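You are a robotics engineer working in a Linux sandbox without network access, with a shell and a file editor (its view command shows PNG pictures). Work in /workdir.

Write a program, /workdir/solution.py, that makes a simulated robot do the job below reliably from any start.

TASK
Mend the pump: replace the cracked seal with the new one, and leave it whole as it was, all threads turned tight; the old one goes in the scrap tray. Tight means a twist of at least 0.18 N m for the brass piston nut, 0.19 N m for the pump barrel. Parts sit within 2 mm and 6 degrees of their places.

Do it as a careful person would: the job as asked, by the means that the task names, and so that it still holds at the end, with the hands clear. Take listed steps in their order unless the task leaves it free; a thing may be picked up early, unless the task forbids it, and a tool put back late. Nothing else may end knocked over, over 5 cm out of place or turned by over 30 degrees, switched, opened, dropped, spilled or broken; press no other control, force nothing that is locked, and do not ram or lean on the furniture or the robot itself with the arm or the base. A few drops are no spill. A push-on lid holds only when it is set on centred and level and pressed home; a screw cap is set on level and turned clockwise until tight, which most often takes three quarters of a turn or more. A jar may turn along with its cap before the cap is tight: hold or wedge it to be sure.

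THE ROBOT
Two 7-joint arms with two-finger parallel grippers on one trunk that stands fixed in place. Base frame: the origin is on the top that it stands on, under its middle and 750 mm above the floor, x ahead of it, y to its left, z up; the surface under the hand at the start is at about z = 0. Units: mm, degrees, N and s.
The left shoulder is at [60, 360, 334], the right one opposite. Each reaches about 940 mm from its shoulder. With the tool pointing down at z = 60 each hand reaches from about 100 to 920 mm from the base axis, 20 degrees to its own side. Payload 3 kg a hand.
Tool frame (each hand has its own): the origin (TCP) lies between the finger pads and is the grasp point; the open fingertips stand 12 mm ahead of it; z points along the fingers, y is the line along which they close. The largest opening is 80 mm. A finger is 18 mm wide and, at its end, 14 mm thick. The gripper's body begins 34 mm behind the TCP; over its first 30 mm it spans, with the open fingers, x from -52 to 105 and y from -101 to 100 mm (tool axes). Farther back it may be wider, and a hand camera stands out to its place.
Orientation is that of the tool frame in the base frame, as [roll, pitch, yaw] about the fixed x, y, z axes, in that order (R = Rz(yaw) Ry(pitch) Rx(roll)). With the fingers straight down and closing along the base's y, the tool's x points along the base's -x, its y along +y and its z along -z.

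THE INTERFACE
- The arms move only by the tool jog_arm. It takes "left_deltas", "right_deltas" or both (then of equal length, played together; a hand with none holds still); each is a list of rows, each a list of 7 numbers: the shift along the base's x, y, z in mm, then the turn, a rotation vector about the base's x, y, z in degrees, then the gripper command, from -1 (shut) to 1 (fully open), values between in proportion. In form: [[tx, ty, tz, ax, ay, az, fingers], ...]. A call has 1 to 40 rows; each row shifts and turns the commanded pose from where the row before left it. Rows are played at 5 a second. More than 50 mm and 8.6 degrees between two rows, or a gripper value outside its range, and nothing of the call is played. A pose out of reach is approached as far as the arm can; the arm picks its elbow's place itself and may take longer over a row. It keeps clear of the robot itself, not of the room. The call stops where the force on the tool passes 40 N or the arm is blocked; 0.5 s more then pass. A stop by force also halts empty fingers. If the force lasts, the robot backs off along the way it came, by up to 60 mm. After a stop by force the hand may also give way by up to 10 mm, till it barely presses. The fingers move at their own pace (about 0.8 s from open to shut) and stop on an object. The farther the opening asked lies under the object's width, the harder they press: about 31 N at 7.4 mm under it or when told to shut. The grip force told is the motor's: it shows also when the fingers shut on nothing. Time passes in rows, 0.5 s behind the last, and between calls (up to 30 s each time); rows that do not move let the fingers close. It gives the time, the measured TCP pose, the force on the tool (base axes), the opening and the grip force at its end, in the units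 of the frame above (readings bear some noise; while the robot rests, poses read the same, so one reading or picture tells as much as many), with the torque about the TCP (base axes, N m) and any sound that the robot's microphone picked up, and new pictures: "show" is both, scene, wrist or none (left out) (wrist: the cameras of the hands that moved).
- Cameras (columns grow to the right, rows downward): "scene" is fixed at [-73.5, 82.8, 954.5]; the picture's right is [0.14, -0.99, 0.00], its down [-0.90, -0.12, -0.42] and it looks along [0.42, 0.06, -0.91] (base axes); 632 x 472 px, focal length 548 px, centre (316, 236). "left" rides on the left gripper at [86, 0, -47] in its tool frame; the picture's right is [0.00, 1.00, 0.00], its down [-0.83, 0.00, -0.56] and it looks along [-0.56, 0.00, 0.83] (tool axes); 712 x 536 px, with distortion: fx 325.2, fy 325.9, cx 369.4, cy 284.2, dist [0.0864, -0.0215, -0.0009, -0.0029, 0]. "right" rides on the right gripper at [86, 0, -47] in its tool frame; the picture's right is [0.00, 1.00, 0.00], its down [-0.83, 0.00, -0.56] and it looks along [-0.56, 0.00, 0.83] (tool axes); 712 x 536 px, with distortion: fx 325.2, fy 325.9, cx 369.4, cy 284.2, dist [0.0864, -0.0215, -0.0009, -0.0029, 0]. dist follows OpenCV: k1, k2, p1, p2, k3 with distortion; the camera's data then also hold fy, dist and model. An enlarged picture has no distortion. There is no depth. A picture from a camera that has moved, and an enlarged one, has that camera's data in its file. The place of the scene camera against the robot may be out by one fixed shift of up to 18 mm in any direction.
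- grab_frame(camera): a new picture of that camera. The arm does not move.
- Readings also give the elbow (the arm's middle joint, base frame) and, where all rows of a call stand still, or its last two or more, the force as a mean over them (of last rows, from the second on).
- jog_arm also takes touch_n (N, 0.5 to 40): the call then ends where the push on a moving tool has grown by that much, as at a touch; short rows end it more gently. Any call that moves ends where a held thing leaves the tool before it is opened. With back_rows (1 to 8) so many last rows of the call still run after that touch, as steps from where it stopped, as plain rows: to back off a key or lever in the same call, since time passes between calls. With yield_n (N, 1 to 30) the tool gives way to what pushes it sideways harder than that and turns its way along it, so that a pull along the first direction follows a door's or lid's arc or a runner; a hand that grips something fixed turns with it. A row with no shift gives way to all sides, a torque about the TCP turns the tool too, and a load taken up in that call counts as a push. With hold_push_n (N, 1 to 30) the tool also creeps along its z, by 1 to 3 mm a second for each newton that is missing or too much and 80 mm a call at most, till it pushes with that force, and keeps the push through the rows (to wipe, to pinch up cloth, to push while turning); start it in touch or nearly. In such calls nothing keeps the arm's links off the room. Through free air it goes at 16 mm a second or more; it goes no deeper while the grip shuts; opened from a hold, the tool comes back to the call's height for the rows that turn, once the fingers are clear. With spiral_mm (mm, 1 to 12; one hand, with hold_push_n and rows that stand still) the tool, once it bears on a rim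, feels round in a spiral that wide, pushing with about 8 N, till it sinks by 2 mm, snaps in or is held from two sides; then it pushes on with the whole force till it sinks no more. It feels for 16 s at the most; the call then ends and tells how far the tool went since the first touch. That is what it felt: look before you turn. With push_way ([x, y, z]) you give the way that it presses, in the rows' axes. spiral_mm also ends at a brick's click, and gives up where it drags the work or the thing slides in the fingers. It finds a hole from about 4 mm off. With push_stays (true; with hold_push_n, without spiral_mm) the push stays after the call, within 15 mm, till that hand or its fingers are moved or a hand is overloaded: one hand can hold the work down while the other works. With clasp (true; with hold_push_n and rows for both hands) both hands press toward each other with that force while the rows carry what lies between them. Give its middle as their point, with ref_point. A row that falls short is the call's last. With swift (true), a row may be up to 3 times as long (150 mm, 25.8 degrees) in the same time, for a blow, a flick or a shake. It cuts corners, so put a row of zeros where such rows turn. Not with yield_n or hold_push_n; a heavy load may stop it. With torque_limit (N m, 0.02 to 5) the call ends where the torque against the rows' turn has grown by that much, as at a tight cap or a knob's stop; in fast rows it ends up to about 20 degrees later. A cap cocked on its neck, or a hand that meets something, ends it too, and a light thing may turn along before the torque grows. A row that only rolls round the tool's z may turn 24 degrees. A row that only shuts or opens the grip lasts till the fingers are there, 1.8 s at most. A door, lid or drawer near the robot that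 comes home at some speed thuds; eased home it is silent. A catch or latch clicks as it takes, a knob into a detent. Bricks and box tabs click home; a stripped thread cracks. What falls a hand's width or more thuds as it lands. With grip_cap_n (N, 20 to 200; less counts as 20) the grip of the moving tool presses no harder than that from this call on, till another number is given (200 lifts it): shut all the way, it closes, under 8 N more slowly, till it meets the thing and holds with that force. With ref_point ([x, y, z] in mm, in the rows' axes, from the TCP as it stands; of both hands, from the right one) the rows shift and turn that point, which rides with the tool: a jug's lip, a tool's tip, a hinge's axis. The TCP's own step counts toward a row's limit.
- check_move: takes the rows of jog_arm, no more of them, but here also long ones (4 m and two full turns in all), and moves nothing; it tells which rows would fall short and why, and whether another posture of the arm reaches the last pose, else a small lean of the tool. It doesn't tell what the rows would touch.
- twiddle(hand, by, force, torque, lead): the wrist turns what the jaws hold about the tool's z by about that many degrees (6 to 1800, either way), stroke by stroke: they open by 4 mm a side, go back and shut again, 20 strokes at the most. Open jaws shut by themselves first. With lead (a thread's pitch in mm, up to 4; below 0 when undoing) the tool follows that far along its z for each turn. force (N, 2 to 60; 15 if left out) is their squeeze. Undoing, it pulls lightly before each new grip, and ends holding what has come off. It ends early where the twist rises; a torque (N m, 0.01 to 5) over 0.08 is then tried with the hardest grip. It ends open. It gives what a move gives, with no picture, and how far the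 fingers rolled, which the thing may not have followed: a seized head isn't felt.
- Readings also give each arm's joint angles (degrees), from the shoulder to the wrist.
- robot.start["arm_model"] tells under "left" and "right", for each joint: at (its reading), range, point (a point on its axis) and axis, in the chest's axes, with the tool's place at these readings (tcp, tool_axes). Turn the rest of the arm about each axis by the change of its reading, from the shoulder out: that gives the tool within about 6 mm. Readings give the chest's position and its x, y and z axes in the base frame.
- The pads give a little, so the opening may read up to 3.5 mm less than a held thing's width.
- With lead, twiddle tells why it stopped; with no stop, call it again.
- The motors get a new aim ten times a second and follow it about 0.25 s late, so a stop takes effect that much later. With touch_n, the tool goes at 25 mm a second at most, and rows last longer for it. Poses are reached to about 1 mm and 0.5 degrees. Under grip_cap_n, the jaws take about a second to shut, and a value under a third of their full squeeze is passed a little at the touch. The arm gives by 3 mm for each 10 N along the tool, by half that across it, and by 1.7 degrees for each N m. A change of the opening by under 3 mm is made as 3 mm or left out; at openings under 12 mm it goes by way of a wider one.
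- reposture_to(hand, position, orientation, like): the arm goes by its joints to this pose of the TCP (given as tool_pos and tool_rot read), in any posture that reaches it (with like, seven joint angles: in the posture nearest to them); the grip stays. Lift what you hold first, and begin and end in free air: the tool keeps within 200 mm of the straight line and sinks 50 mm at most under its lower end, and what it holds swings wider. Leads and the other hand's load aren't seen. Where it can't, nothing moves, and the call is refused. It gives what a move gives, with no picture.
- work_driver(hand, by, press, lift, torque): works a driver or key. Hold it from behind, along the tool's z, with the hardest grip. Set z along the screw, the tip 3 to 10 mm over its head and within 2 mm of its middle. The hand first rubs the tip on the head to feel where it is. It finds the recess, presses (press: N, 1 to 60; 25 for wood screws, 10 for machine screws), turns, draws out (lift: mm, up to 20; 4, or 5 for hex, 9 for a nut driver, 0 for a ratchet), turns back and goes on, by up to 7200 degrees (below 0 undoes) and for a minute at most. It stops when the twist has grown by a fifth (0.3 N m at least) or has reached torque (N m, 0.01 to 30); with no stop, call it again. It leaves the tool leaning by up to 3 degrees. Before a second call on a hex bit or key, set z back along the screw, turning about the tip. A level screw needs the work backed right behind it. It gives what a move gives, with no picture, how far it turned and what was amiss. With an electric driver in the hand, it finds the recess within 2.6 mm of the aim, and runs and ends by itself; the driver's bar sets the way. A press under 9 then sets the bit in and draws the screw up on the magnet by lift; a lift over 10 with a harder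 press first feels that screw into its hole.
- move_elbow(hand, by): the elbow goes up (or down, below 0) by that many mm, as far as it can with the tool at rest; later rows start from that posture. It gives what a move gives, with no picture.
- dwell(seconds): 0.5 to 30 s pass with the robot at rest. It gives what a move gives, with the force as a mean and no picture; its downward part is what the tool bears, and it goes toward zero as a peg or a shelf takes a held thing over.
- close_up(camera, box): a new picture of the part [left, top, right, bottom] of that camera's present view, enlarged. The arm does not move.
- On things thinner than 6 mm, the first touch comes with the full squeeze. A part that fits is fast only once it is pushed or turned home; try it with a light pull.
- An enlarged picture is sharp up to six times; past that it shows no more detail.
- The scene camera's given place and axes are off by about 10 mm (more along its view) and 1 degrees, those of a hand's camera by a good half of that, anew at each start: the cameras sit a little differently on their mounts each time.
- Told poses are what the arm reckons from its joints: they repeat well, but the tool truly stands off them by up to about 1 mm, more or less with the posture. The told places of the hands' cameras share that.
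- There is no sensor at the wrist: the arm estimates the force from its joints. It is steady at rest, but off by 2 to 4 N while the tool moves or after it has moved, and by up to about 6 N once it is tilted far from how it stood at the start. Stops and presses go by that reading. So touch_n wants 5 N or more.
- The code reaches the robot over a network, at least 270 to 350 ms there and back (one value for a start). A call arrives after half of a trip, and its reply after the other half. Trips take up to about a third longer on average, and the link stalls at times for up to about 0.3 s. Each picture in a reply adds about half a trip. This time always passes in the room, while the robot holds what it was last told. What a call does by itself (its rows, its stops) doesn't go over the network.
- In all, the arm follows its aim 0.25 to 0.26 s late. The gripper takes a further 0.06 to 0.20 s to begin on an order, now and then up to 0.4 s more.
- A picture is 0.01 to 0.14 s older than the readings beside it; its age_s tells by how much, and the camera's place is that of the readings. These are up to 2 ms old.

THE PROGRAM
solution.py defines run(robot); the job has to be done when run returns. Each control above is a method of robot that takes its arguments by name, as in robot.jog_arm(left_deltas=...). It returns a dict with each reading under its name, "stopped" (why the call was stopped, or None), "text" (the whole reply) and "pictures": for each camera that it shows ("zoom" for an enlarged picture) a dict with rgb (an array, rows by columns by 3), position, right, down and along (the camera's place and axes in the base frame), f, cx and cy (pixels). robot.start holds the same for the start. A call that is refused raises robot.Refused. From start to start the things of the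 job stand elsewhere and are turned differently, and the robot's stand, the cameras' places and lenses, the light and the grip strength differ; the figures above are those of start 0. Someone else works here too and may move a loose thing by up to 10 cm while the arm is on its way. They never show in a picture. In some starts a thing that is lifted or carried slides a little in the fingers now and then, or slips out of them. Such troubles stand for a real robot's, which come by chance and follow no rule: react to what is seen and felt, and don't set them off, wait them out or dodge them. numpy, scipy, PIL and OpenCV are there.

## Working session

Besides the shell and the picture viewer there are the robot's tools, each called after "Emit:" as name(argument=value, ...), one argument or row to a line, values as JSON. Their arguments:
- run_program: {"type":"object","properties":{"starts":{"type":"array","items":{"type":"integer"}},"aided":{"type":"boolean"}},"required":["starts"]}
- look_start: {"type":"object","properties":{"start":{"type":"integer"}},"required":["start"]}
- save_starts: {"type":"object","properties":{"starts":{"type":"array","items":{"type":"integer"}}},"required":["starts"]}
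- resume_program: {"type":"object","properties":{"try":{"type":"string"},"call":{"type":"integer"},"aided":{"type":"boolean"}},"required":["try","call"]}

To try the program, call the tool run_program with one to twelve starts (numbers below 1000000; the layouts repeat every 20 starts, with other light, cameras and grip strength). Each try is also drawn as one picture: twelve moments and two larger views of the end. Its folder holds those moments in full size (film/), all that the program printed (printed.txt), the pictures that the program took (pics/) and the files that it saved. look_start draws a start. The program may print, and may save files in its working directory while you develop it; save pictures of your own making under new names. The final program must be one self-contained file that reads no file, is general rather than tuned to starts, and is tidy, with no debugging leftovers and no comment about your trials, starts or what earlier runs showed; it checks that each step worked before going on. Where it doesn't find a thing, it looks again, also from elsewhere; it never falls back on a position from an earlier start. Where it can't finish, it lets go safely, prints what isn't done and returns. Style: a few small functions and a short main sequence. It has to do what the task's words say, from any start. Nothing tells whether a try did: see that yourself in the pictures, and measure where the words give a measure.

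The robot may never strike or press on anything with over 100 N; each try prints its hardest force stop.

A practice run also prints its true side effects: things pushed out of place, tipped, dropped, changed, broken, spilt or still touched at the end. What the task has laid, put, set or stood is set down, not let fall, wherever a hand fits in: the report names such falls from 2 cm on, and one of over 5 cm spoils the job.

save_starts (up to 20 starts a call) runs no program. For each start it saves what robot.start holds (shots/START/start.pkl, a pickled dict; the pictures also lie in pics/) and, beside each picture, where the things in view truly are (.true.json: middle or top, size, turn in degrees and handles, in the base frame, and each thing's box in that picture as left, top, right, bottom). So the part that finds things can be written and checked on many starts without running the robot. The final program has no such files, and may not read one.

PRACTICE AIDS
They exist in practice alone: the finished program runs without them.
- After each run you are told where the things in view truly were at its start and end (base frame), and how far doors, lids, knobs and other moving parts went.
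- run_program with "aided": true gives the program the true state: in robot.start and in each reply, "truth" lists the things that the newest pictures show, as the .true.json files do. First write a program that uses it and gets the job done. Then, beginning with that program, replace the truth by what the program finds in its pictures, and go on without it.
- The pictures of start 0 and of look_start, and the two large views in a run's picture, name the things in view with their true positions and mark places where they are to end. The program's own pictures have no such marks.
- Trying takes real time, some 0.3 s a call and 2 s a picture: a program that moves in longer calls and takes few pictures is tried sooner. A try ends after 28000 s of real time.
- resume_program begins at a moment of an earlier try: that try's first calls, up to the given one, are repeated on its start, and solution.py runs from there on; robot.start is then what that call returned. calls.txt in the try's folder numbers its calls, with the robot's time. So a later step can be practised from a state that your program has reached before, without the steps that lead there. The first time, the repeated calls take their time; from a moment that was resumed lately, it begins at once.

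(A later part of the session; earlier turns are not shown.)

```bash
cd /workdir && sed -n 790,1244p dev/core.py
```

```text
        may_be_on = not (part is NEW and OLD in bench.parts and bench.on_pump(OLD))
        if may_be_on:
            yield arm.inspect(part, mounted, (3, 3, 7))
        area = 4 * part.radius ** 2
        patches = blobs(self.glance().mask(part.colour, arm.wood, part.height / 2), 0.2 * area, 5 * area)
        patches.sort(key=lambda patch: apart(patch.mean(0), arm.pose.place))
        heights, tray = bench.heights(), bench.under_tray()
        patches = [(patch, tuple(cells(patch.mean(0)))) for patch in patches]
        yield from (arm.examine(part, patch, TRAY_FLOOR * tray[cell]) for patch, cell in patches if heights[cell] < 80)
        if may_be_on:
            yield arm.inspect(part, mounted._replace(foot=mounted.foot + 8 * UP), (12, 12, 12), True)
        yield from (arm.examine(part, patch, LOW_THINGS / 2, LOW_THINGS / 2)
                    for patch, cell in patches if 0 < heights[cell] < 80)
        if part.colour == TRAY_COLOUR and bench.tray is not None:
            yield from (arm.examine(part, patch, TRAY_FLOOR) for patch in bench.tray_patches())

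    def look_for(self, part):
        """Look for the part from where the hand is; tell whether it was seen."""
        seen = next((seen for seen in self.sightings(part) if seen and not self.bench.taken(part, seen)), None)
        if seen:
            self.bench.parts[part] = seen
        return bool(seen)

    def locate(self, part):
        last = self.bench.parts.get(part, Sighting(self.arm.pose.place))
        if not any(self.look_for(part) for _ in self.vantages(last.foot)):
            raise Stuck(f'the {part.name} is nowhere to be seen')

    def look_for_tray(self):
        for patch in blobs(self.glance().mask(TRAY_COLOUR, self.arm.wood, 13), 7000, 20000):
            middle, sides, angle = cv2.minAreaRect(patch[:, :2].astype(np.float32))
            if np.abs(np.sort(sides) - TRAY_SIZE - 12).max() < 22:
                sides = TRAY_SIZE if sides[0] < sides[1] else TRAY_SIZE[::-1]
                self.bench.tray = np.c_[cv2.boxPoints((middle, sides, angle)), np.full(4, TRAY_FLOOR)]
                return True
        return False

    def locate_tray(self):
        last = self.arm.pose.place if self.bench.tray is None else self.bench.tray.mean(0)
        if not any(self.look_for_tray() for _ in self.vantages(last)):
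            raise Stuck('the scrap tray is nowhere to be seen')

    def barrel_in_view(self):
        """The barrel's foot on the pump, roughly, as seen from high up."""
        arm = self.arm
        for aside in ((0, 0, 0), (0, -200 * arm.sign, 0), (20, 100 * arm.sign, 40)):
            arm.move(arm.lookout._replace(place=arm.lookout.place + aside))
            patches = blobs(arm.glance().mask('blue', arm.wood, BARREL.seat + 48), 1200, 16000)
            for patch in sorted(patches, key=len, reverse=True):
                seen = arm.inspect(BARREL, Sighting(at_height(patch.mean(0), BARREL.seat)), (24, 24, 14))
                if seen:
                    return at_height(seen.foot, BARREL.seat)
        raise Stuck('the pump is nowhere to be seen')

    def calibrate(self, arm):
        """Find the pump, and from it how the arm's camera sits."""
        self.use(arm).glance()
        foot = self.barrel_in_view() if self.bench.pump is None else self.bench.pump
        pictures = []
        for z, side in ((250, 1), (170, 1), (170, -1)):
            place = arm.near(foot, z)
            arm.move(Pose(place, arm.bearing(place) - arm.sign * (45 + 90 * side)))
            pictures.append(arm.close_up(foot + BARREL.hull, 24).picture)
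        arm.fix, arm.pump = camera_fix(pictures, foot)
        self.bench.pump = arm.pump
        self.bench.parts[BARREL] = Sighting(arm.pump)
        arm.move(arm.pose.at(250), arm.lookout)
        self.glance()

    # -- picking up and setting down

    def foot_for(self, hold):
        """Where the hold's foot lies now; each arm has its own reckoning of the pump's axis."""
        seen = self.bench.parts[hold.part]
        if self.bench.on_pump(hold.part):
            return at_height(self.arm.pump, seen.foot[2])
        return at_height(seen.foot + hold.along * seen.axis, seen.hull(hold.part)[:, 2].min())

    def approach(self, hold, foot, yaws=None):
        """Bring the open fingers to just above the part at foot."""
        way = self.way_to(hold, foot, yaws)
        if way is None:
            raise Mishap(f'the {hold.part.name} is out of reach')
        self.arm.open(hold.part.opening)
        self.arm.move(*way[:-1], way[-1].raised(38))
        return way[-1]

    def close_in(self, pose):
        self.arm.move(pose.raised(38))
        self.arm.creep(pose.place[2], 10)
        if np.linalg.norm(self.arm.pose.place - pose.place) > 4.5:
            raise Mishap('the fingers did not get round the part')

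    def pick(self, hold, yaws=None):
        """Take the part, with a last look from just above it."""
        part = hold.part
        yaw = self.approach(hold, self.foot_for(hold), yaws).yaw
        seen = self.arm.inspect(part, self.bench.parts[part], (7, 7, 6 * hold.upright))
        if seen is None:
            raise Mishap(f'the {part.name} is not where it was')
        self.bench.parts[part] = seen
        self.close_in(hold.pose(self.foot_for(hold), yaw))
        self.lift(hold)

    def lift(self, hold):
        """Shut the fingers on the part and lift it clear."""
        arm, part = self.arm, hold.part
        if not arm.grasp(part):
            raise Mishap(f'the fingers missed the {part.name}')
        on_pump, foot = self.bench.on_pump(part), self.bench.parts.pop(part).foot
        self.hold = hold
        if arm.creep(arm.pose.place[2] + (self.bench.pump_top() - foot[2] + 6 if on_pump else 12), 18):
            raise Mishap(f'the {part.name} is caught')

    def check_hold(self):
        """See how the part really sits between the fingers."""
        arm, (part, foot, tilt, *_) = self.arm, self.hold
        place, turn = arm.pose.place, arm.turn
        swings = (turn * about('y', swing) for swing in sorted(range(-24, 25, 6), key=abs))
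        guesses = [Sighting(place + swung.apply(foot), swung * Pose(UP, 0, tilt).turn.inv()) for swung in swings]
        view, seen = arm.close_up(guesses[0].hull(part), 15), guesses[0]
        for guess in guesses:
            if seen.quality < 0.72:
                seen = best([seen, fit(view, part, [guess], (6, 6, 9), True)])
        if seen.quality < SURE:
            self.hold = self.hold._replace(upright=False)
            raise Mishap(f'the {part.name} is not held as it was')
        axis = turn.inv().apply(seen.axis)
        upright = np.degrees(np.arctan2(axis[0], -axis[2]))
        foot = turn.inv().apply(seen.foot - place) * (1, 0, 1)
        self.hold = Hold(part, foot, upright if abs(upright - tilt) > 2.5 else tilt)

    def carry(self, foot, yaws=None):
        """Bring the held part over foot, at the height of travel."""
        way = self.way_to(self.hold, foot, yaws)
        if way is None:
            raise Mishap(f"the {self.hold.part.name}'s place is out of reach")
        self.arm.move(*way[:-1])
        if not self.arm.holds(self.hold.part):
            raise Mishap(f'the {self.hold.part.name} has slipped out')
        if self.hold.upright:
            self.check_hold()

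    def lower(self, foot, clear):
        """Lower the held part, slowly from the height clear on; tell how far over foot it bears."""
        arm = self.arm
        above = self.hold.pose(at_height(foot, clear + 6), arm.pose.yaw)
        arm.move(above.at(max(arm.pose.place[2], above.place[2])), above)
        return self.bear_down(foot)

    def bear_down(self, foot):
        home = self.hold.pose(foot, 0).place[2]
        if not self.arm.creep(home + 5, 7):
            self.arm.jog(self.arm.rise_rows(-7, 5), touch_n=6)
        return self.arm.pose.place[2] - home

    def let_go(self, foot):
        arm, hold, self.hold = self.arm, self.hold, None
        if hold.upright:
            self.bench.parts[hold.part] = Sighting(foot)
        arm.open(hold.part.opening)
        arm.creep(arm.pose.place[2] + 25, 15)

    def set_down(self, foot, yaws=None):
        """Set the held part down at foot, and see how it has come to stand."""
        part = self.hold.part
        if foot is None:
            raise Mishap(f'there is no room for the {part.name}')
        self.carry(foot, yaws)
        if self.lower(foot, foot[2] + 6) > 8 and self.hold.upright:
            raise Mishap(f'something is in the way of the {part.name}')
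        self.let_go(foot)
        if part not in self.bench.parts:
            self.locate(part)

    def take(self, part, goal, any_way_up=False):
        """Get the part into a hand that also reaches goal, by way of free spots if need be."""
        for _ in range(TRIES):
            if self.hold:
                straight = self.hold.upright and abs(self.hold.tilt) < 18
                if (straight or any_way_up) and self.way_to(self.hold, goal):
                    return
                self.set_down(self.free_spot(self.hold, self.arms))
            if not self.bench.parts[part].fallen:
                self.take_standing(part, goal, any_way_up)
            elif any_way_up:
                self.take_anyhow(part)
            elif not self.stand_up(part):
                self.lay_handy(self.take_anyhow(part))
        raise Stuck(f"the {part.name} can't be brought to its place")

    def take_standing(self, part, goal, may_tilt):
        """Take the part with a hand that also reaches goal, or else with any hand that gets at it."""
        self.use(self.main)
        slants = (20, 35, 45)
        for tilts, goals in (((0,), [goal]), (slants * may_tilt, [goal]), ((0,), []), (slants, [])):
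            for arm, tilt in product(self.turns(), tilts):
                hold = usual_hold(part, tilt)
                self.use(arm)
                if all(self.way_to(hold, foot) for foot in [self.foot_for(hold), *goals]):
                    return self.pick(hold)
        raise Stuck(f'neither arm reaches the {part.name}')

    def take_fallen(self, part, along, grips):
        """Take the part where it lies by the first grip, a tilt and some spins, that has room; give the pose."""
        seen = self.bench.parts[part]
        for arm, (tilt, spins) in product(self.turns(), grips):
            hold = fallen_hold(part, seen, along, tilt)
            yaws = self.use(arm).wound(fitting_yaws(hold, seen, spins), seen.foot)
            if way := self.way_to(hold, self.foot_for(hold), yaws):
                self.pick(hold, [way[-1].yaw])
                return way[-1]
        return None

    def take_anyhow(self, part):
        """Take the fallen part, squarely if it can be; give the hand's spin from its heading."""
        seen = self.bench.parts[part]
        along = part.height / 2 if seen.angle > 85 else part.grip - 5
        for spins in (np.add.outer(range(0, 360, 90), (-12, 0, 12)).ravel(), range(0, 360, 15)):
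            if pose := self.take_fallen(part, along, [(tilt, spins) for tilt in (0, 25, 45, -20)]):
                return pose.yaw - seen.heading
        raise Stuck(f'neither arm gets at the {part.name}')

    def lay_handy(self, spin):
        """Lay the held part down with room for this hand to take it again, turned back by spin."""
        arm, hold = self.arm, self.hold
        for spot in self.bench.free_spots(hold.part, [arm]):
            headings = [yaw for yaw in arm.yaws(spot) if arm.wound([yaw + spin], spot)]
            again = self.way_to(hold._replace(tilt=0), spot, headings)
            if again and self.way_to(hold, spot, yaws := arm.wound([again[-1].yaw + spin], spot)):
                return self.set_down(spot, yaws)
        return None

    def stand_up(self, part):
        """Take the fallen part near its foot and turn it upright; tell whether there was room for that."""
        seen = self.bench.parts[part]
        grips = [(0, range(0, 360, 15))] if seen.angle > 168 else []
        grips += [(tilt, [0]) for tilt in (0, -20, 12) if seen.angle - tilt > 85]
        pose = self.take_fallen(part, part.low_grip, grips)
        if pose and seen.lying and part.height < part.radius:
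            self.hold = self.hold._replace(tilt=pose.tilt - 24)   # set down aslant, it tips onto its foot
        elif pose:
            self.hand_over(pose.turn.inv().apply(seen.foot - pose.place), seen.angle - pose.tilt)
        return bool(pose)

    def hand_over(self, foot, angle):
        """Let the other hand take the held part by its top; it sits in the tool at foot, askew by angle."""
        giver, part = self.arm, self.hold.part
        taker, = (arm for arm in self.arms if arm is not giver)
        bank, grip = (40, part.grip) if angle > 150 else (0, max(part.grip, part.low_grip + 29.5))
        meeting = np.minimum(MEETING, (self.bench.wall - 125, np.inf, np.inf))
        offer = Pose(UP, giver.lookout.yaw, 90 - angle, bank)
        offer = offer._replace(place=meeting - offer.turn.apply(foot))
        up = self.over(giver.pose)
        giver.move(up, up.ahead(ROUND_TRUNK), up.ahead(300).at(400), offer._replace(tilt=0, bank=0), offer)
        way = np.array([0.0, taker.sign, 0.0])
        try:
            taker.open(part.opening)
            taker.move(Pose(meeting + (grip + 50) * way, taker.lookout.yaw, -90, bank))
            taker.creep(grip, 10, way)
            if way @ taker.pose.place < grip + 4 and taker.grasp(part):
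                self.arm, self.hold = taker, Hold(part, grip * UP, 0.0)
        finally:
            idle = giver if self.arm is taker else taker
            idle.open(part.opening)
            idle.draw_back(50)
            idle.move(idle.lookout)
            idle.park()
        self.arm.move(self.arm.lookout)

    def recover(self):
        """After a mishap: keep hold of what is still held, else open, and rise."""
        arm = self.arm
        arm.jog(arm.rise_rows(0, 2))
        if self.hold and not arm.holds(self.hold.part):
            self.hold = None
        if not self.hold:
            arm.open(max(arm.reading('width') + 14, 62))
        if self.bench.pump is not None:
            arm.creep(self.over(arm.pose).place[2], 20)

    # -- threads

    def take_stand(self, part):
        """Put the main arm's fingers round the part on the pump; give the span of yaws that they can sweep."""
        hold, foot = usual_hold(part), at_height(self.use(self.main).pump, part.seat)
        spans = groupby(self.arm.yaws(foot), lambda yaw: bool(self.way_to(hold, foot, [yaw])))
        span = max((list(yaws) for free, yaws in spans if free), key=len, default=[])
        if len(span) < 7:
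            raise Mishap('there is no room to turn the hand')
        self.close_in(self.approach(hold, foot, span))
        return span[0] + 4, span[-1] - 4

    def stroke(self, part, start, end, push=0.0, squeeze=200):
        """Open, swing back to start, take hold and turn the part on to end."""
        arm = self.arm
        rows = arm.finger_rows(part.width + 9) + arm.roll_rows(start - arm.pose.yaw)
        rows += arm.finger_rows(0) + arm.rise_rows(-push) + arm.roll_rows(end - start) + arm.rise_rows(push)
        arm.jog(rows, grip_cap_n=squeeze)
        if not arm.holds(part):
            raise Mishap(f'the fingers lost the {part.name}')

    def feel_axis(self):
        """Grip the barrel from several sides: each time it draws the hand onto its axis."""
        arm, sides, offsets = self.main, [], []
        for yaw in np.linspace(*self.take_stand(BARREL), 4):
            self.stroke(BARREL, yaw, yaw)
            sides.append(arm.turn.apply((0, 1, 0))[:2])
            offsets.append(sides[-1] @ (arm.pose.place - arm.pump)[:2])
        arm.pump = arm.pump + [*np.linalg.lstsq(sides, offsets, rcond=0.2)[0], 0]
        self.withdraw(BARREL)

    def withdraw(self, part):
        self.arm.open(part.opening)
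        self.arm.creep(self.arm.pose.place[2] + 38, 15)

    def unscrew(self, part):
        """Turn the part till a light pull lifts it, and take it off."""
        low, high = self.take_stand(part)
        arm = self.arm
        for _ in range(int(3 * 360 * part.thread / part.pitch / (high - low))):
            self.stroke(part, low, high)
            before = arm.pose.place[2]
            arm.jog(arm.rise_rows(5) + arm.rise_rows(0))
            if arm.pose.place[2] - before > 2.5:
                return self.lift(Hold(part, (before - part.seat - part.thread) * UP, 0.0))
            arm.jog(arm.rise_rows(-5))
        raise Mishap(f'the {part.name} has not come loose yet')

    def tighten(self, part, low, high):
        """Turn the part on till the grip slips; tell whether it bore the twist that counts as tight."""
        arm, turn = self.arm, min((high - low) / 2, 60)
        start = (low + high) / 2 + turn
        self.stroke(part, start, start, 0, part.squeeze)
        borne = arm.jog(arm.roll_rows(-turn, 6), torque_limit=part.tight + 0.03)
        arm.jog(arm.roll_rows(-turn, 15))
        return borne

    def screw_on(self, part):
        """Turn the part down to its seat and on till it is tight."""
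        turns = (self.bench.parts[part].foot[2] - part.seat + 1.3) / part.pitch
        low, high = self.take_stand(part)
        for _ in range(int(360 * turns / (high - low)) + 1):
            self.stroke(part, high, low, 1.5, LIGHT_GRIP)
        tight = 3 in accumulate(self.tighten(part, low, high) for _ in range(8))
        self.withdraw(part)
        if not self.rests(part):
            raise Mishap(f'the {part.name} is not on its thread')
        if self.bench.parts[part].foot[2] > part.seat + 2:
            self.unscrew(part)
            raise Mishap(f'the {part.name} does not go down its thread')
        if not tight:
            raise Mishap(f'the {part.name} is not tight yet')

    # -- the steps

    def survey(self):
        for arm in self.arms:
            if arm.pump is None:
                self.calibrate(arm)
        self.main = min(self.arms, key=lambda arm: abs(apart(arm.shoulder, self.bench.pump) - 480))
        for part in (OLD, NUT):
            self.bench.parts[part] = Sighting(at_height(self.bench.pump, part.seat))
        self.look_for_tray() or self.locate_tray()
        self.look_for(NEW) or self.locate(NEW)
        self.feel_axis()

    def take_off(self, part):
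        """Unscrew the part and stand it on the bench."""
        self.use(self.main)
        if not self.hold:
            self.locate(part)
            if not self.bench.on_pump(part):
                return
            self.unscrew(part)
        self.set_down(self.free_spot(self.hold, [self.main]))

    def scrap(self, part):
        """Lay the part in the tray."""
        if not self.hold:
            self.locate(part)
        self.take(part, self.bench.tray.mean(0), any_way_up=True)
        self.carry(self.bench.tray.mean(0))
        if not self.look_for_tray():
            self.locate_tray()
        self.set_down(self.bench.tray.mean(0))
        self.locate(part)
        self.look_for_tray()
        if not self.bench.in_tray(part):
            raise Mishap(f'the {part.name} is not in the tray')

    def mount(self, part):
        """Set the part on the pump, down to where it rests."""
        self.take(part, at_height(self.bench.pump, part.seat))
        arm = self.arm
        foot = at_height(arm.pump, part.seat + part.thread)
        self.carry(foot)
        if self.lower(foot, self.bench.pump_top()) > 2.5:
            arm.jog(arm.rise_rows(0, 2), hold_push_n=8, spiral_mm=4, push_way=[0, 0, -1])
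            if self.bear_down(foot) > 2.5:
                raise Mishap(f'the {part.name} does not go on')
        self.let_go(foot)
        if not self.rests(part):
            raise Mishap(f'the {part.name} is not in its place')

    def rests(self, part):
        """Whether the part is seen on the pump, as far down as it goes without turning."""
        self.locate(part)
        return self.bench.on_pump(part) and self.bench.parts[part].foot[2] < part.seat + part.thread + 2.5

    def put_on(self, part):
        """Set the part on the pump and, if it has a thread, turn it tight."""
        if self.hold or not self.rests(part):
            self.mount(part)
        if part.pitch:
            self.screw_on(part)

    def stand_back(self):
        """Set down whatever is still held and take the hand away."""
        if self.hold:
            self.set_down(self.free_spot(self.hold, [self.arm]))
        self.recover()
        self.arm.park()

    def attempt(self, step, *parts):
        """Do a step, picking up again after each mishap."""
        for count in range(TRIES):
            try:
                if count:
                    self.recover()
                return step(*parts)
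            except Mishap as mishap:
                print(f'Once more: {mishap}')
        raise Stuck('it failed time and again')


def run(robot):
    fitter = Fitter(robot)
    steps = [('find the pump, the tray and the new seal', fitter.survey),
             ('take off the barrel', fitter.take_off, BARREL),
             ('take off the nut', fitter.take_off, NUT),
             ('lay the cracked seal in the tray', fitter.scrap, OLD),
             ('put on the new seal', fitter.put_on, NEW),
             ('screw on the nut', fitter.put_on, NUT),
             ('screw on the barrel', fitter.put_on, BARREL)]
    try:
        while steps:
            fitter.attempt(*steps[0][1:])
            print(f'Done: {steps.pop(0)[0]}')
    except (Stuck, robot.Refused) as trouble:
        print(f'Gave up: {trouble}. Not done: ' + '; '.join(step[0] for step in steps))
    try:
        fitter.attempt(fitter.stand_back)
    except (Stuck, robot.Refused) as trouble:
        print(f'The hand is not clear: {trouble}')
```

```bash
cd /workdir && cat dev/debug.py dev/build.py dev/ed.py tmp/hook_flip.py dev/lg.sh dev/brief.sh dev/t_room.py
```

```text
# ================================================================ development wrapper
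import re, pickle as _pk, time as _time, functools as _ft, traceback as _tb
np.set_printoptions(suppress=True, precision=1, linewidth=200)
_NAMES = {'cracked seal': 'cracked seal', 'new seal': 'new seal', 'nut': 'brass piston nut', 'barrel': 'pump barrel'}
_S = dict(calls=0, clock=0, last=None, checks=0, looks=[], depth=0)
_log = open('log.txt', 'w')
def _say(*a):
    why = _S.pop('why', None)
    if why: _say('   checks failed:', {w: why.count(w) for w in set(why)})
    print('%6.1f #%d' % (_S['clock'], _S['calls']), ' ' * _S['depth'], *a, file=_log, flush=True)
class _Robot:
    def __init__(s, r): s._r, s.start, s.Refused = r, r.start, r.Refused
    def __getattr__(s, name):
        f = getattr(s._r, name)
        def g(**kw):
            r = f(**kw); _S['calls'] += 1; _S['clock'] = r.get('clock', _S['clock']); _S['last'] = r
            if name == 'check_move':
                _S['checks'] += 1
                if 'every row' not in r['text']: _S.setdefault('why', []).append(re.sub(r'[0-9.,]+', '', (re.findall(r'\(row \d+: ([^;)]*)', r['text']) or [r['text'][:80]])[0]))
            else:
                extra = ' | '.join(l for l in r['text'].split('\n') if not l.startswith(('clock', 'left_', 'right_', 'chest', 'left joints', 'right joints')))
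                extra = ' | '.join(e for e in extra.split(' | ') if 'as was asked' not in e and not e.startswith(('head pan', 'stops so far', 'right joints allow', 'left joints allow')))
                if name == 'reposture_to': _say('   reposture', np.round(r[kw['hand'] + '_joint angles']).astype(int), r[kw['hand'] + '_tool_pos'], extra[:200])
                if name == 'jog_arm' and extra: _say('   >>', extra[:260])
                if name == 'jog_arm' and (r['stopped'] or VERBOSE):
                    sd = 'left' if 'left_deltas' in kw else 'right'
                    _say('   ::', str(r['stopped'])[:60], *(np.array(r[sd + k]) for k in ('_tool_pos', '_contact_force')), np.round(r[sd + '_torque'], 2).tolist(), np.round(r[sd + '_joint angles']).astype(int))
            return r
        return g
def _short(v):
    if isinstance(v, Part): return v.name
    if isinstance(v, Hold): return 'Hold(%s %s %.1f%s)' % (v.part.name, v.foot, v.tilt, '' if v.upright else ' F')
    if isinstance(v, Pose): return 'Pose(%s %.0f %.0f)' % (v.place, v.yaw, v.tilt)
    if isinstance(v, Sighting): return 'Seen(%s axis %s q%.2f)' % (v.foot, np.round(v.lean.apply(UP), 2).tolist(), v.quality)
    if isinstance(v, Arm): return v.side
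    if isinstance(v, list) and v and isinstance(v[0], Pose): return 'way%d to ' % len(v) + _short(v[-1])
    if isinstance(v, (list, np.ndarray)) and len(v) > 6: return '..'
    if isinstance(v, (list, tuple)): return '(' + ' '.join(_short(x) for x in v) + ')'
    if isinstance(v, (float, np.floating)): return '%.2f' % v
    if isinstance(v, View): return 'view'
    return str(v)
def _wrap(cls, name, before=True):
    if not hasattr(cls, name): return
    f = getattr(cls, name)
    @_ft.wraps(f)
    def g(self, *a, **k):
        if before: _say(name, _short(a))
        _S['depth'] += 1
        try: r = f(self, *a, **k)
        finally: _S['depth'] -= 1
        arm = self.arm if cls is Fitter else self
        if name == 'way_to' and len(a) > 2 and a[2] is not None and len(a[2]) == 1 and a[0].upright: return r
        if r is not None or not before:
            _say(name, '' if before else _short(a), '->', _short(r), '| at', _short(arm.pose), 'w', arm.reading('width'), arm.reading('finger_force'), 'q', arm.reading('joint angles').round().astype(int), 'F', arm.reading('contact_force'))
        return r
    setattr(cls, name, g)
for _n in 'calibrate locate locate_tray pick lift lower let_go set_down take take_anyhow lay_handy take_fallen take_standing hand_over recover take_stand unscrew screw_on free_spot feel_axis stand_up turn_over'.split(): _wrap(Fitter, _n)
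for _n in 'way_to stroke tighten look_for_tray check_hold bear_down'.split(): _wrap(Fitter, _n, False)
_fit = fit
def fit(view, part, guesses, reach, may_lean=False):
    seen = _fit(view, part, guesses, reach, may_lean); guess = guesses[0]
    t = [t for t in (_S['last'] or {}).get('truth', []) if t['name'] == _NAMES[part.name]]
    err = '' if not t else 'err %s tilt %s yaw %s' % (seen.foot + seen.lean.apply(part.height / 2 * UP) - t[0]['centre'], t[0]['tilt'], t[0]['yaw'])
    _say('  fit', part.name, 'guess', guess.foot, _short(seen), err)
    if not _S['looks'] or _S['looks'][-1]['call'] != _S['calls']:
        _S['looks'].append(dict(call=_S['calls'], part=part.name, lens={k: v for k, v in view.picture.items() if k != 'rgb'}, jpg=cv2.imencode('.jpg', view.picture['rgb'], [1, 97])[1], origin=view.origin, axes=view.axes, guess=tuple(guess), reach=reach, seen=tuple(seen), truth=t))
    return seen
_PARTS = {p.name: p for p in (OLD, NEW, NUT, BARREL)}
def _dump(f):
    b = f.bench
    return dict(bare=b.bare, pump=b.pump, tray=b.tray, parts={p.name: tuple(s) for p, s in b.parts.items()}, arm=f.arm and f.arm.side, main=f.main and f.main.side,
                arms=[dict(fix=a.fix, wood=a.wood, pump=getattr(a, 'pump', None), fingers=a.fingers, wide=a.wide and (a.wide[0].picture, *a.wide[1:])) for a in f.arms])
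def _load(f, d):
    b = f.bench; b.bare, b.pump, b.tray = d['bare'], d['pump'], d['tray']
    b.parts = {_PARTS[n]: Sighting(*s) for n, s in d['parts'].items()}
    for a, x in zip(f.arms, d['arms']):
        a.__dict__.update(x); a.wide = (View(x['wide'][0], a.fix), *x['wide'][1:])
        if a.side == d['arm']: f.arm = a
        if a.side == d['main']: f.main = a
_attempt = Fitter.attempt
def _attempt2(self, step, *parts):
    n = _S['step'] = _S.get('step', -1) + 1
    if RESUME and n < RESUME[1]: return
    if RESUME and n == RESUME[1]: _load(self, _pk.load(open('/workdir/runs/%s/state%d.pkl' % (RESUME[0], RESUME[-1]), 'rb')))
    _say('==== STEP', n, step.__name__, _short(parts))
    _pk.dump(_dump(self), open('state%d.pkl' % n, 'wb'))
    if HOOK: HOOK(self, n)
    if RESUME and STOP_AFTER and RESUME[1] < n < 7: return
    r = _attempt(self, step, *parts)
    if n == 0: _say('fix', [(a.fix, a.pump) for a in self.arms], 'main', self.main.side)
    return r
Fitter.attempt = _attempt2
_print = print
def print(*a, **k):
    if 'file' not in k:
        _say('PRINT', *a)
        if str(a[0]).startswith('Done'): return
    _print(*a, **k)
_run = run
def run(robot):
    global RESUME
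    if isinstance(RESUME, dict): RESUME = RESUME[min(RESUME, key=lambda c: abs(c - robot.start['clock']))]
    try: _run(_Robot(robot))
    except Exception: _print(_tb.format_exc()[-400:]); _say(_tb.format_exc())
    _print('clock %.0f, calls %d, checks %d, step %d' % (_S['clock'], _S['calls'], _S['checks'], _S['step']))
    _pk.dump(_S['looks'], open('looks.pkl', 'wb'))
RESUME = HOOK = STOP_AFTER = VERBOSE = None
_park = Arm.park
def _park2(self):
    _park(self); _say('parked', self.side, self.pose.place, self.reading('joint angles').round().astype(int), self.reading('elbow'))
Arm.park = _park2
import sys
s = open('/workdir/dev/core.py').read()
if sys.argv[1:] != ['final']:
    s += open('/workdir/dev/debug.py').read() + '\n'.join(open(a).read() if a.endswith('.py') else a for a in sys.argv[1:]) + '\n'
open('/workdir/solution.py', 'w').write(s)
class Ed:
    def __init__(s, path='/workdir/dev/core.py'): s.path = path; s.s = open(path).read()
    def sub(s, old, new):
        assert s.s.count(old) == 1, (s.s.count(old), old)
        s.s = s.s.replace(old, new)
    def between(s, a, b, new):
        assert s.s.count(a) == 1, (s.s.count(a), a)
        i = s.s.index(a); j = s.s.index(b, i)
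        s.s = s.s[:i] + new + s.s[j:]
    def save(s):
        import ast; ast.parse(s.s); open(s.path, 'w').write(s.s)
def _invert(f, part, goal):
    """test set-up: pick the part, pass it to the other hand end for end, and set it down upside down"""
    f.locate(part); f.take_standing(part, f.bench.parts[part].foot, False)
    f.hand_over(f.hold.foot * 0 + (0, 0, -part.low_grip), 180)
    spot = f.free_spot(f.hold, f.arms) if goal is None else goal
    f.hold = f.hold._replace(upright=False, foot=f.hold.foot + (0, 0, 2))
    f.carry(spot); f.lower(spot, spot[2] + 8); f.let_go(spot); f.bench.parts[part] = Sighting(spot)
def _tip(f, part):
    """test set-up: pick the part with a slanting hand and set it down aslant, so that it tips over"""
    f.use(f.main); f.locate(part); f.pick(usual_hold(part, 35))
    spot = f.bench.free_spots(part, [f.arm])[0]
    f.hold = f.hold._replace(upright=False, tilt=-10, foot=f.hold.foot)
    spot = f.free_spot(f.hold, [f.arm]) + (0, 0, part.radius * 0.7)
    f.carry(spot); f.lower(spot, spot[2] + 8); f.let_go(spot); f.bench.parts[part] = Sighting(spot)
def HOOK(f, n):
    if n < 4 or f.bench.pump[0] > 160: return
    odd = int(f.arms[0].robot.start['left_tool_pos'][2] * 10) % 2
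    try:
        if n == 4 and f.bench.pump[1] > -20: _invert(f, NEW, None)
        if n == 5: _invert(f, NUT, f.bench.tray.mean(0) * 0.6 + 0.4 * f.bench.tray[0] if f.bench.pump[1] > 80 else None)
        if n == 6: _tip(f, BARREL)
    except (Mishap, Stuck) as e:
        _print('set-up failed', n, e); f.recover()
#!/bin/bash
# lg.sh run from to : condensed log
sed -n "${2:-1},${3:-9999}p" runs/$1/log.txt | sed -E 's/ +/ /g; s/ axis \[-?0\.0, -?0\.0, 1\.0\]//; s/Pose//g; s/ -> None//' | cut -c1-${W:-200}
#!/bin/bash
W=220 dev/lg.sh $1 | grep -v "fit .* guess .* q0.[0-5]" | grep -v "way_to\|stroke\|locate\|free_spot\|  lower\|bear_down\|force on the tool changed\|#0 PRINT" | sed -E 's/\| at.*( w [0-9.]+).*/\1/; s/guess \[[^]]*\]//' | sed -n "${2:-1},${3:-80}p"
import sys, pickle; sys.path.insert(0,'/workdir/dev')
from core import *
np.set_printoptions(suppress=True, precision=0)
P={p.name:p for p in (OLD,NEW,NUT,BARREL)}
def bench_of(path):
    d=pickle.load(open(path,'rb')); b=Bench(); b.bare,b.pump,b.tray=d['bare'],d['pump'],d['tray']
    b.parts={P[n]:Sighting(*s) for n,s in d['parts'].items()}; return b
def draw(b,name='tmp/a.png',pts=None):
    h=b.heights(); room=b.room()
    im=np.dstack([np.clip(h,0,255),np.where(room[0]==0,120,0),np.where(room[10]==0,255,0)]).astype(np.uint8)
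    if pts is not None:
        r,c=cells(pts).T; im[r,c]=255
    cv2.imwrite(name,cv2.resize(im[::-1,::-1],None,fx=3,fy=3,interpolation=0))
if __name__=='__main__':
    b=bench_of('runs/022_start31/state6.pkl'); s=b.parts[NUT]; room=b.room(s.foot); hp=hand_points(NUT.opening)
    for spin,tilt in [(0, 0), (0, -20), (0, 12),(180, 0), (180, 25), (0, 25), (180, -20), (180, 45), (0, 45)]:
        yaw=140+spin; h,t=fallen_holds(NUT,s,yaw,tilt,0); pose=h.pose(s.foot,yaw)
        pts=pose.place+pose.turn.apply(hp); r,c=cells(pts).T
        g=room[np.clip(pts[:, 2] // LEVEL, 0, len(room) - 1).astype(int), r, c]
        print(spin,tilt,g.min(),[(hp[i].tolist(),pts[i].round().tolist()) for i in np.where(g<=2)[0][:2]])
        if (spin,tilt)==(0,0): draw(b,pts=pts)
```

```bash
cd /workdir && cp dev/core.py dev/core_v6.py; ls runs/035_start122 runs/035_start122/pics | head -30; W=200 dev/lg.sh 035_start122 | tail -42; cat tmp/t122.py
```

```text
runs/035_start122:
calls.txt
film
film.png
log.txt
looks.pkl
pics
printed.txt
solution.py
state0.pkl
state1.pkl
state2.pkl
state3.pkl
state4.pkl
state5.pkl
state6.pkl
state7.pkl

runs/035_start122/pics:
000_left.json
000_left.png
000_right.json
000_right.png
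000_scene.json
000_scene.png
005_left.json
005_left.png
007_left.json
007_left.png
008_zoom.json
1059.3 #711 bear_down ([171. 201. 17.8]) -> -0.44 | at ([190.2 140.5 81.4] 108 -10) w 49.9 28.5 q [ 81 20 -3 138 26 14 -55] F [-0.5 0.2 0.7]
1059.3 #711 lower -> -0.44 | at ([190.2 140.5 81.4] 108 -10) w 49.9 28.5 q [ 81 20 -3 138 26 14 -55] F [-0.5 0.2 0.7]
1059.3 #711 let_go ([171. 201. 17.8])
1063.5 #713 locate (barrel)
1066.3 #716 fit barrel guess [171. 201. 17.8] Seen([165.3 202.1 17.8] q0.11) err [-31.7 40.1 45.8] tilt 90 yaw -160.0
1066.3 #718 fit barrel guess [191.7 164.4 0. ] Seen([194.8 167.7 0. ] q0.21) err [-2.2 5.7 28. ] tilt 90 yaw -160.0
1066.3 #718 fit barrel guess [139.9 171.7 25.5] Seen([210.6 124.9 25.5] axis [-0.34, 0.94, 0.0] q0.81) err [-4.7 13.7 -0.5] tilt 90 yaw -160.0
1066.3 #718 fit barrel guess [174.1 226.6 25.5] Seen([179.1 213.1 25.5] axis [0.34, -0.94, -0.0] q0.89) err [ 0.2 0.2 -0.5] tilt 90 yaw -160.0
1066.3 #718 take (barrel [105.3 9.9 30. ])
1066.3 #718 stand_up (barrel)
1066.3 #718 take_fallen (barrel 42 ((0 (0)) (-20 (0))))
1066.3 #718 way_to (Hold(barrel [ 0. 0. 25.5] 0.0 F) [193.2 173.5 -0. ] ()) | at ([170.6 201.8 170.2] 95 0) w 65.0 0.1 q [ 90 17 -11 122 5 41 -20] F [0.4 0.7 0.1]
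1066.3 #718 way_to (Hold(barrel [ 8.7 0. 24. ] -20.0 F) [193.2 173.5 -0. ] ()) | at ([170.6 201.8 170.2] 95 0) w 65.0 0.1 q [ 90 17 -11 122 5 41 -20] F [0.4 0.7 0.1]
1076.4 #719 parked right [ 330.6 -520.3 399.1] [ 44 -77 -45 144 -45 103 -72] [-113. -606. 460.1]
1078.8 #720 way_to (Hold(barrel [ 0. 0. 25.5] 0.0 F) [193.2 173.5 -0. ] (-70.39)) | at ([289.8 200.5 399.5] -90 0) w 48.0 0.1 q [ 50 -54 -11 152 -9 81 -45] F [-1.6 2.4 0.2]
1078.8 #720 way_to (Hold(barrel [ 8.7 0. 24. ] -20.0 F) [193.2 173.5 -0. ] (-70.39)) | at ([289.8 200.5 399.5] -90 0) w 48.0 0.1 q [ 50 -54 -11 152 -9 81 -45] F [-1.6 2.4 0.2]
1078.8 #720 stand_up -> False | at ([289.8 200.5 399.5] -90 0) w 48.0 0.1 q [ 50 -54 -11 152 -9 81 -45] F [-1.6 2.4 0.2]
1078.8 #720 take_anyhow (barrel)
1078.8 #720 take_fallen (barrel 54.00 ((0 ..) (25 ..) (45 ..) (-20 ..)))
1078.8 #720 way_to (Hold(barrel [ 0. 0. 25.5] 0.0 F) [197.2 162.2 -0. ] (-70.39 -250.39)) | at ([289.8 200.5 399.5] -90 0) w 48.0 0.1 q [ 50 -54 -11 152 -9 81 -45] F [-1.6 2.4 0.2]
1078.8 #720 way_to (Hold(barrel [-10.8 0. 23.1] 25.0 F) [197.2 162.2 -0. ] (-70.39 -250.39)) | at ([289.8 200.5 399.5] -90 0) w 48.0 0.1 q [ 50 -54 -11 152 -9 81 -45] F [-1.6 2.4 0.2]
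1078.8 #720 way_to (Hold(barrel [-18. 0. 18.] 45.0 F) [197.2 162.2 -0. ] (-70.39 -250.39)) | at ([289.8 200.5 399.5] -90 0) w 48.0 0.1 q [ 50 -54 -11 152 -9 81 -45] F [-1.6 2.4 0.2]
1078.8 #720 way_to (Hold(barrel [ 8.7 0. 24. ] -20.0 F) [197.2 162.2 -0. ] (-70.39 -250.39)) | at ([289.8 200.5 399.5] -90 0) w 48.0 0.1 q [ 50 -54 -11 152 -9 81 -45] F [-1.6 2.4 0.2]
1082.7 #721 parked left [330.1 519.6 399.8] [ 33 -67 -42 145 -38 95 -80] [-136. 551.1 513. ]
1085.1 #722 way_to (Hold(barrel [ 0. 0. 25.5] 0.0 F) [197.2 162.2 -0. ] (109.61)) | at ([ 289.8 -200.3 400. ] 90 1) w 65.0 0.0 q [ 62 -56 -20 152 -17 84 -36] F [-0.7 -0.2 -0.7]
1085.1 #722 way_to (Hold(barrel [-10.8 0. 23.1] 25.0 F) [197.2 162.2 -0. ] (109.61)) | at ([ 289.8 -200.3 400. ] 90 1) w 65.0 0.0 q [ 62 -56 -20 152 -17 84 -36] F [-0.7 -0.2 -0.7]
1085.1 #722 way_to (Hold(barrel [-18. 0. 18.] 45.0 F) [197.2 162.2 -0. ] (109.61)) | at ([ 289.8 -200.3 400. ] 90 1) w 65.0 0.0 q [ 62 -56 -20 152 -17 84 -36] F [-0.7 -0.2 -0.7]
1085.1 #722 way_to (Hold(barrel [ 8.7 0. 24. ] -20.0 F) [197.2 162.2 -0. ] (109.61)) | at ([ 289.8 -200.3 400. ] 90 1) w 65.0 0.0 q [ 62 -56 -20 152 -17 84 -36] F [-0.7 -0.2 -0.7]
1085.1 #722 take_fallen (barrel 54.00 ((0 range(0, 360, 15)) (25 range(0, 360, 15)) (45 range(0, 360, 15)) (-20 range(0, 360, 15))))
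1085.1 #722 way_to (Hold(barrel [ 0. 0. 25.5] 0.0 F) [197.2 162.2 -0. ] (109.61)) | at ([ 289.8 -200.3 400. ] 90 1) w 65.0 0.0 q [ 62 -56 -20 152 -17 84 -36] F [-0.7 -0.2 -0.7]
1085.1 #722 way_to (Hold(barrel [-10.8 0. 23.1] 25.0 F) [197.2 162.2 -0. ] (109.61)) | at ([ 289.8 -200.3 400. ] 90 1) w 65.0 0.0 q [ 62 -56 -20 152 -17 84 -36] F [-0.7 -0.2 -0.7]
1085.1 #722 way_to (Hold(barrel [-18. 0. 18.] 45.0 F) [197.2 162.2 -0. ] (109.61)) | at ([ 289.8 -200.3 400. ] 90 1) w 65.0 0.0 q [ 62 -56 -20 152 -17 84 -36] F [-0.7 -0.2 -0.7]
1085.1 #722 way_to (Hold(barrel [ 8.7 0. 24. ] -20.0 F) [197.2 162.2 -0. ] (109.61)) | at ([ 289.8 -200.3 400. ] 90 1) w 65.0 0.0 q [ 62 -56 -20 152 -17 84 -36] F [-0.7 -0.2 -0.7]
1089.2 #723 parked right [ 330.2 -520.2 400. ] [ 43 -77 -45 143 -44 103 -72] [-114. -605. 464.2]
1091.6 #724 way_to (Hold(barrel [ 0. 0. 25.5] 0.0 F) [197.2 162.2 -0. ] (-70.39 -250.39)) | at ([290.4 199.6 400. ] -90 0) w 48.0 0.1 q [ 50 -53 -11 152 -9 81 -45] F [-1.6 1.5 0.1]
1091.6 #724 way_to (Hold(barrel [-10.8 0. 23.1] 25.0 F) [197.2 162.2 -0. ] (-70.39 -250.39)) | at ([290.4 199.6 400. ] -90 0) w 48.0 0.1 q [ 50 -53 -11 152 -9 81 -45] F [-1.6 1.5 0.1]
1091.6 #724 way_to (Hold(barrel [-18. 0. 18.] 45.0 F) [197.2 162.2 -0. ] (-70.39 -250.39)) | at ([290.4 199.6 400. ] -90 0) w 48.0 0.1 q [ 50 -53 -11 152 -9 81 -45] F [-1.6 1.5 0.1]
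1091.6 #724 way_to (Hold(barrel [ 8.7 0. 24. ] -20.0 F) [197.2 162.2 -0. ] (-70.39 -250.39)) | at ([290.4 199.6 400. ] -90 0) w 48.0 0.1 q [ 50 -53 -11 152 -9 81 -45] F [-1.6 1.5 0.1]
1091.6 #724 PRINT Gave up: neither arm gets at the barrel. Not done: screw on the barrel
1091.6 #724 ==== STEP 7 stand_back ()
1091.6 #724 recover ()
1099.2 #728 parked left [330.3 519.9 400. ] [ 32 -67 -42 145 -38 94 -80] [-139.1 546. 515. ]
import pickle, sys, numpy as np
sys.path.insert(0,'dev')
from core import *
np.set_printoptions(suppress=True, precision=1)
P={p.name:p for p in (OLD,NEW,NUT,BARREL)}
d=pickle.load(open('runs/035_start122/state7.pkl','rb'))
b=Bench(); b.bare,b.pump,b.tray=d['bare'],d['pump'],d['tray']; b.parts={P[n]:Sighting(*s) for n,s in d['parts'].items()}
seen=b.parts[BARREL]
H=b.heights(); img=cv2.applyColorMap(np.uint8(np.clip(H,0,255)**0.5*16),cv2.COLORMAP_TURBO)
for along,tilt in ((42,0),(54,0),(54,25),(54,-20)):
    h=fallen_hold(BARREL,seen,along,tilt); foot=at_height(seen.foot+along*seen.axis,0); room=b.room(foot)
    for yaw in (seen.heading, seen.heading+180):
        p=h.pose(foot,yaw); pts=p.place+p.turn.apply(hand_points(65)); r,c=cells(pts).T
        g=room[np.clip(pts[:,2]//LEVEL,0,len(room)-1).astype(int),r,c]
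        print(along,tilt,round(yaw),g.min(),pts[g.argmin()],hand_points(65)[g.argmin()], (g<=2).sum())
        if along==42 and yaw==seen.heading:
            for a,bb,gg in zip(r,c,g): img[a,bb]=(0,0,255) if gg<=2 else (255,255,255)
cv2.imwrite('tmp/map.png',cv2.resize(img[::-1,::-1],None,fx=3,fy=3,interpolation=cv2.INTER_NEAREST))
```

```bash
cd /workdir && W=260 dev/lg.sh 035_start132 | grep -n "STEP\|PRINT" | head -30; W=260 dev/lg.sh 035_start132 | tail -50
```

```text
1: 0.0 #0 ==== STEP 0 survey ()
34: 107.1 #62 PRINT Done: find the pump, the tray and the new seal
35: 107.1 #62 ==== STEP 1 take_off (barrel)
60: 199.0 #116 PRINT Done: take off the barrel
61: 199.0 #116 ==== STEP 2 take_off (nut)
90: 337.3 #185 PRINT Done: take off the nut
91: 337.3 #185 ==== STEP 3 scrap (cracked seal)
119: 374.6 #215 PRINT Done: lay the cracked seal in the tray
120: 374.6 #215 ==== STEP 4 put_on (new seal)
188: 510.4 #355 PRINT Gave up: neither arm reaches the new seal. Not done: put on the new seal; screw on the nut; screw on the barrel
189: 510.4 #355 ==== STEP 5 stand_back ()
 460.0 #275 take (new seal [154.3 110.1 87. ])
 460.0 #275 take_standing (new seal [154.3 110.1 87. ] False)
 466.3 #276 parked left [329.6 520.5 399.4] [ 41 -75 -45 144 -43 102 -74] [-119. 594.9 473. ]
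 468.7 #293 checks failed: {"the arm would meet the robot's body": 16}
 468.7 #293 way_to (Hold(new seal [ 0. 0. 14.5] 0.0) [89.9 41.2 0.3]) | at ([ 289.7 -199.6 399.6] 90 0) w 58.9 0.0 q [ 37 -52 -2 152 -2 80 -54] F [0.7 0.9 1.1]
 478.4 #294 parked right [ 330.3 -520.4 400.5] [ 20 -59 -36 146 -30 87 -89] [-145. -488. 554.2]
 480.8 #303 checks failed: {'joint at its end ( is at the shoulder': 2, "the arm would meet the robot's body": 6}
 480.8 #303 way_to (Hold(new seal [ 0. 0. 14.5] 0.0) [89.9 41.2 0.3]) | at ([290.2 197.8 400.4] -90 1) w 73.0 0.1 q [ 60 -55 -18 152 -16 83 -38] F [ 0.3 1.2 -1.3]
 480.8 #311 checks failed: {'joint at its end ( is at the shoulder': 2, "the arm would meet the robot's body": 6}
 480.8 #311 way_to (Hold(new seal [ 0. 0. 14.5] 0.0) [89.9 41.2 0.3]) | at ([290.2 197.8 400.4] -90 1) w 73.0 0.1 q [ 60 -55 -18 152 -16 83 -38] F [ 0.3 1.2 -1.3]
 490.4 #312 parked left [330.5 521.4 399.9] [ 41 -75 -44 144 -43 101 -74] [-121. 592.9 475.1]
 492.9 #329 checks failed: {"the arm would meet the robot's body": 16}
 492.9 #329 way_to (Hold(new seal [ 0. 0. 14.5] 0.0) [89.9 41.2 0.3]) | at ([ 290.8 -200. 399.5] 90 0) w 58.9 0.0 q [ 37 -52 -2 152 -1 80 -54] F [ 0.5 0. -0.1]
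 492.9 #337 checks failed: {"the arm would meet the robot's body": 8}
 492.9 #337 way_to (Hold(new seal [-5.6 0. 15.5] 20.0) [89.9 41.2 0.3]) | at ([ 290.8 -200. 399.5] 90 0) w 58.9 0.0 q [ 37 -52 -2 152 -1 80 -54] F [ 0.5 0. -0.1]
 492.9 #341 checks failed: {"the arm would meet the robot's body": 4}
 492.9 #341 way_to (Hold(new seal [-10.3 0. 14.7] 35.0) [89.9 41.2 0.3]) | at ([ 290.8 -200. 399.5] 90 0) w 58.9 0.0 q [ 37 -52 -2 152 -1 80 -54] F [ 0.5 0. -0.1]
 492.9 #341 way_to (Hold(new seal [-13.4 0. 13.4] 45.0) [89.9 41.2 0.3]) | at ([ 290.8 -200. 399.5] 90 0) w 58.9 0.0 q [ 37 -52 -2 152 -1 80 -54] F [ 0.5 0. -0.1]
 507.9 #342 parked right [ 330.3 -520.3 399.7] [ 20 -59 -36 146 -30 87 -89] [-145. -486.1 555.1]
 510.4 #351 checks failed: {"the arm would meet the robot's body": 8}
 510.4 #351 way_to (Hold(new seal [-5.6 0. 15.5] 20.0) [89.9 41.2 0.3]) | at ([290.5 198.8 400.1] -90 0) w 73.0 0.0 q [ 60 -55 -18 152 -15 83 -39] F [-0.6 1.6 -2. ]
 510.4 #355 checks failed: {"the arm would meet the robot's body": 4}
 510.4 #355 way_to (Hold(new seal [-10.3 0. 14.7] 35.0) [89.9 41.2 0.3]) | at ([290.5 198.8 400.1] -90 0) w 73.0 0.0 q [ 60 -55 -18 152 -15 83 -39] F [-0.6 1.6 -2. ]
 510.4 #355 way_to (Hold(new seal [-13.4 0. 13.4] 45.0) [89.9 41.2 0.3]) | at ([290.5 198.8 400.1] -90 0) w 73.0 0.0 q [ 60 -55 -18 152 -15 83 -39] F [-0.6 1.6 -2. ]
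 510.4 #355 PRINT Gave up: neither arm reaches the new seal. Not done: put on the new seal; screw on the nut; screw on the barrel
 510.4 #355 ==== STEP 5 stand_back ()
 510.4 #355 locate (nut)
 520.3 #358 fit nut guess [240. 219. 0.] Seen([241.5 217.6 0. ] q0.85) err [ 0.5 -1.4 0. ] tilt 0 yaw -110.0
 520.3 #358 take_standing (nut [241.5 217.6 0. ] False)
 525.8 #359 parked left [329.5 520.7 399.6] [ 43 -77 -45 144 -45 103 -72] [-115.9 604.2 462.1]
 528.3 #361 way_to (Hold(nut [ 0. 0. 25.] 0.0) [241.5 217.6 0. ]) -> way3 to ([241.5 217.6 25. ] -2 0) | at ([ 290.5 -199.3 399.6] 90 1) w 58.9 0.1 q [ 36 -52 0 152 -1 80 -54] F [0. 1.6 0.7]
 528.3 #362 way_to (Hold(nut [ 0. 0. 25.] 0.0) [241.5 217.6 0. ]) -> way3 to ([241.5 217.6 25. ] -2 0) | at ([ 290.5 -199.3 399.6] 90 1) w 58.9 0.1 q [ 36 -52 0 152 -1 80 -54] F [0. 1.6 0.7]
 528.3 #362 pick (Hold(nut [ 0. 0. 25.] 0.0))
 528.3 #363 way_to (Hold(nut [ 0. 0. 25.] 0.0) [241.5 217.6 0. ] None) -> way3 to ([241.5 217.6 25. ] -2 0) | at ([ 290.5 -199.3 399.6] 90 1) w 58.9 0.1 q [ 36 -52 0 152 -1 80 -54] F [0. 1.6 0.7]
 536.3 #366 fit nut guess [241.5 217.6 0. ] Seen([239.4 219.6 0.6] q0.88) err [-1.6 0.6 0.6] tilt 0 yaw -110.0
 541.4 #368 lift (Hold(nut [ 0. 0. 25.] 0.0))
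 544.7 #370 hand_over ([0. 0. 1.5] 180)
 583.1 #381 reposture [ 14 -56 -33 147 -27 85 -93] [329.6, -520.3, 400.3] 
 584.7 #382 reposture [ 33 -68 -42 145 -38 95 -80] [329.6, -520.1, 400.3] 
 584.7 #382 parked right [ 329.6 -520.1 400.3] [ 33 -68 -42 145 -38 95 -80] [-135.8 -553.8 508.9]
 589.1 #384 way_to (Hold(nut [ 0. 0. 27.] 0.0 F) [177. -64.5 4. ] None) -> way3 to ([177. -64.5 31. ] -143 0) | at ([290.3 199.5 400.3] -90 -0) w 33.6 26.2 q [ 61 -56 -19 152 -16 83 -38] F [-0.1 0.6 -1.1]
 592.8 #385 lower ([177. -64.5 4. ] 12.00)
 596.0 #387 :: stopped in row 3 (left hand): the force on the tool changed [177. -65.8 42.8] [ 0.7 1.7 -1.5] [-0.16, 0.12, 0.03] [ 91 20 -13 146 19 14 -82]
 597.4 #388 :: stopped in row 2 (left hand): the force on the tool changed [177.2 -66.1 41.9] [ 0.4 0.7 -1.3] [-0.04, 0.11, 0.02] [ 91 20 -13 146 19 14 -82]
 598.6 #389 :: stopped in row 2 (left hand): the force on the tool changed [177.7 -65.6 41.5] [ 0.2 1.4 -0.7] [-0.1, 0.16, 0.07] [ 91 21 -12 146 19 14 -82]
 598.6 #389 bear_down ([177. -64.5 4. ]) -> 10.50 | at ([177.7 -65.6 41.5] -143 -0) w 32.9 24.3 q [ 91 21 -12 146 19 14 -82] F [ 0.2 1.4 -0.7]
 598.6 #389 lower -> 10.50 | at ([177.7 -65.6 41.5] -143 -0) w 32.9 24.3 q [ 91 21 -12 146 19 14 -82] F [ 0.2 1.4 -0.7]
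 598.6 #389 let_go ([177. -64.5 4. ])
 602.8 #391 recover ()
 617.6 #395 parked left [329.6 519.4 399.4] [ 39 -73 -44 144 -42 100 -75] [-124.8 584.9 483.1]
```

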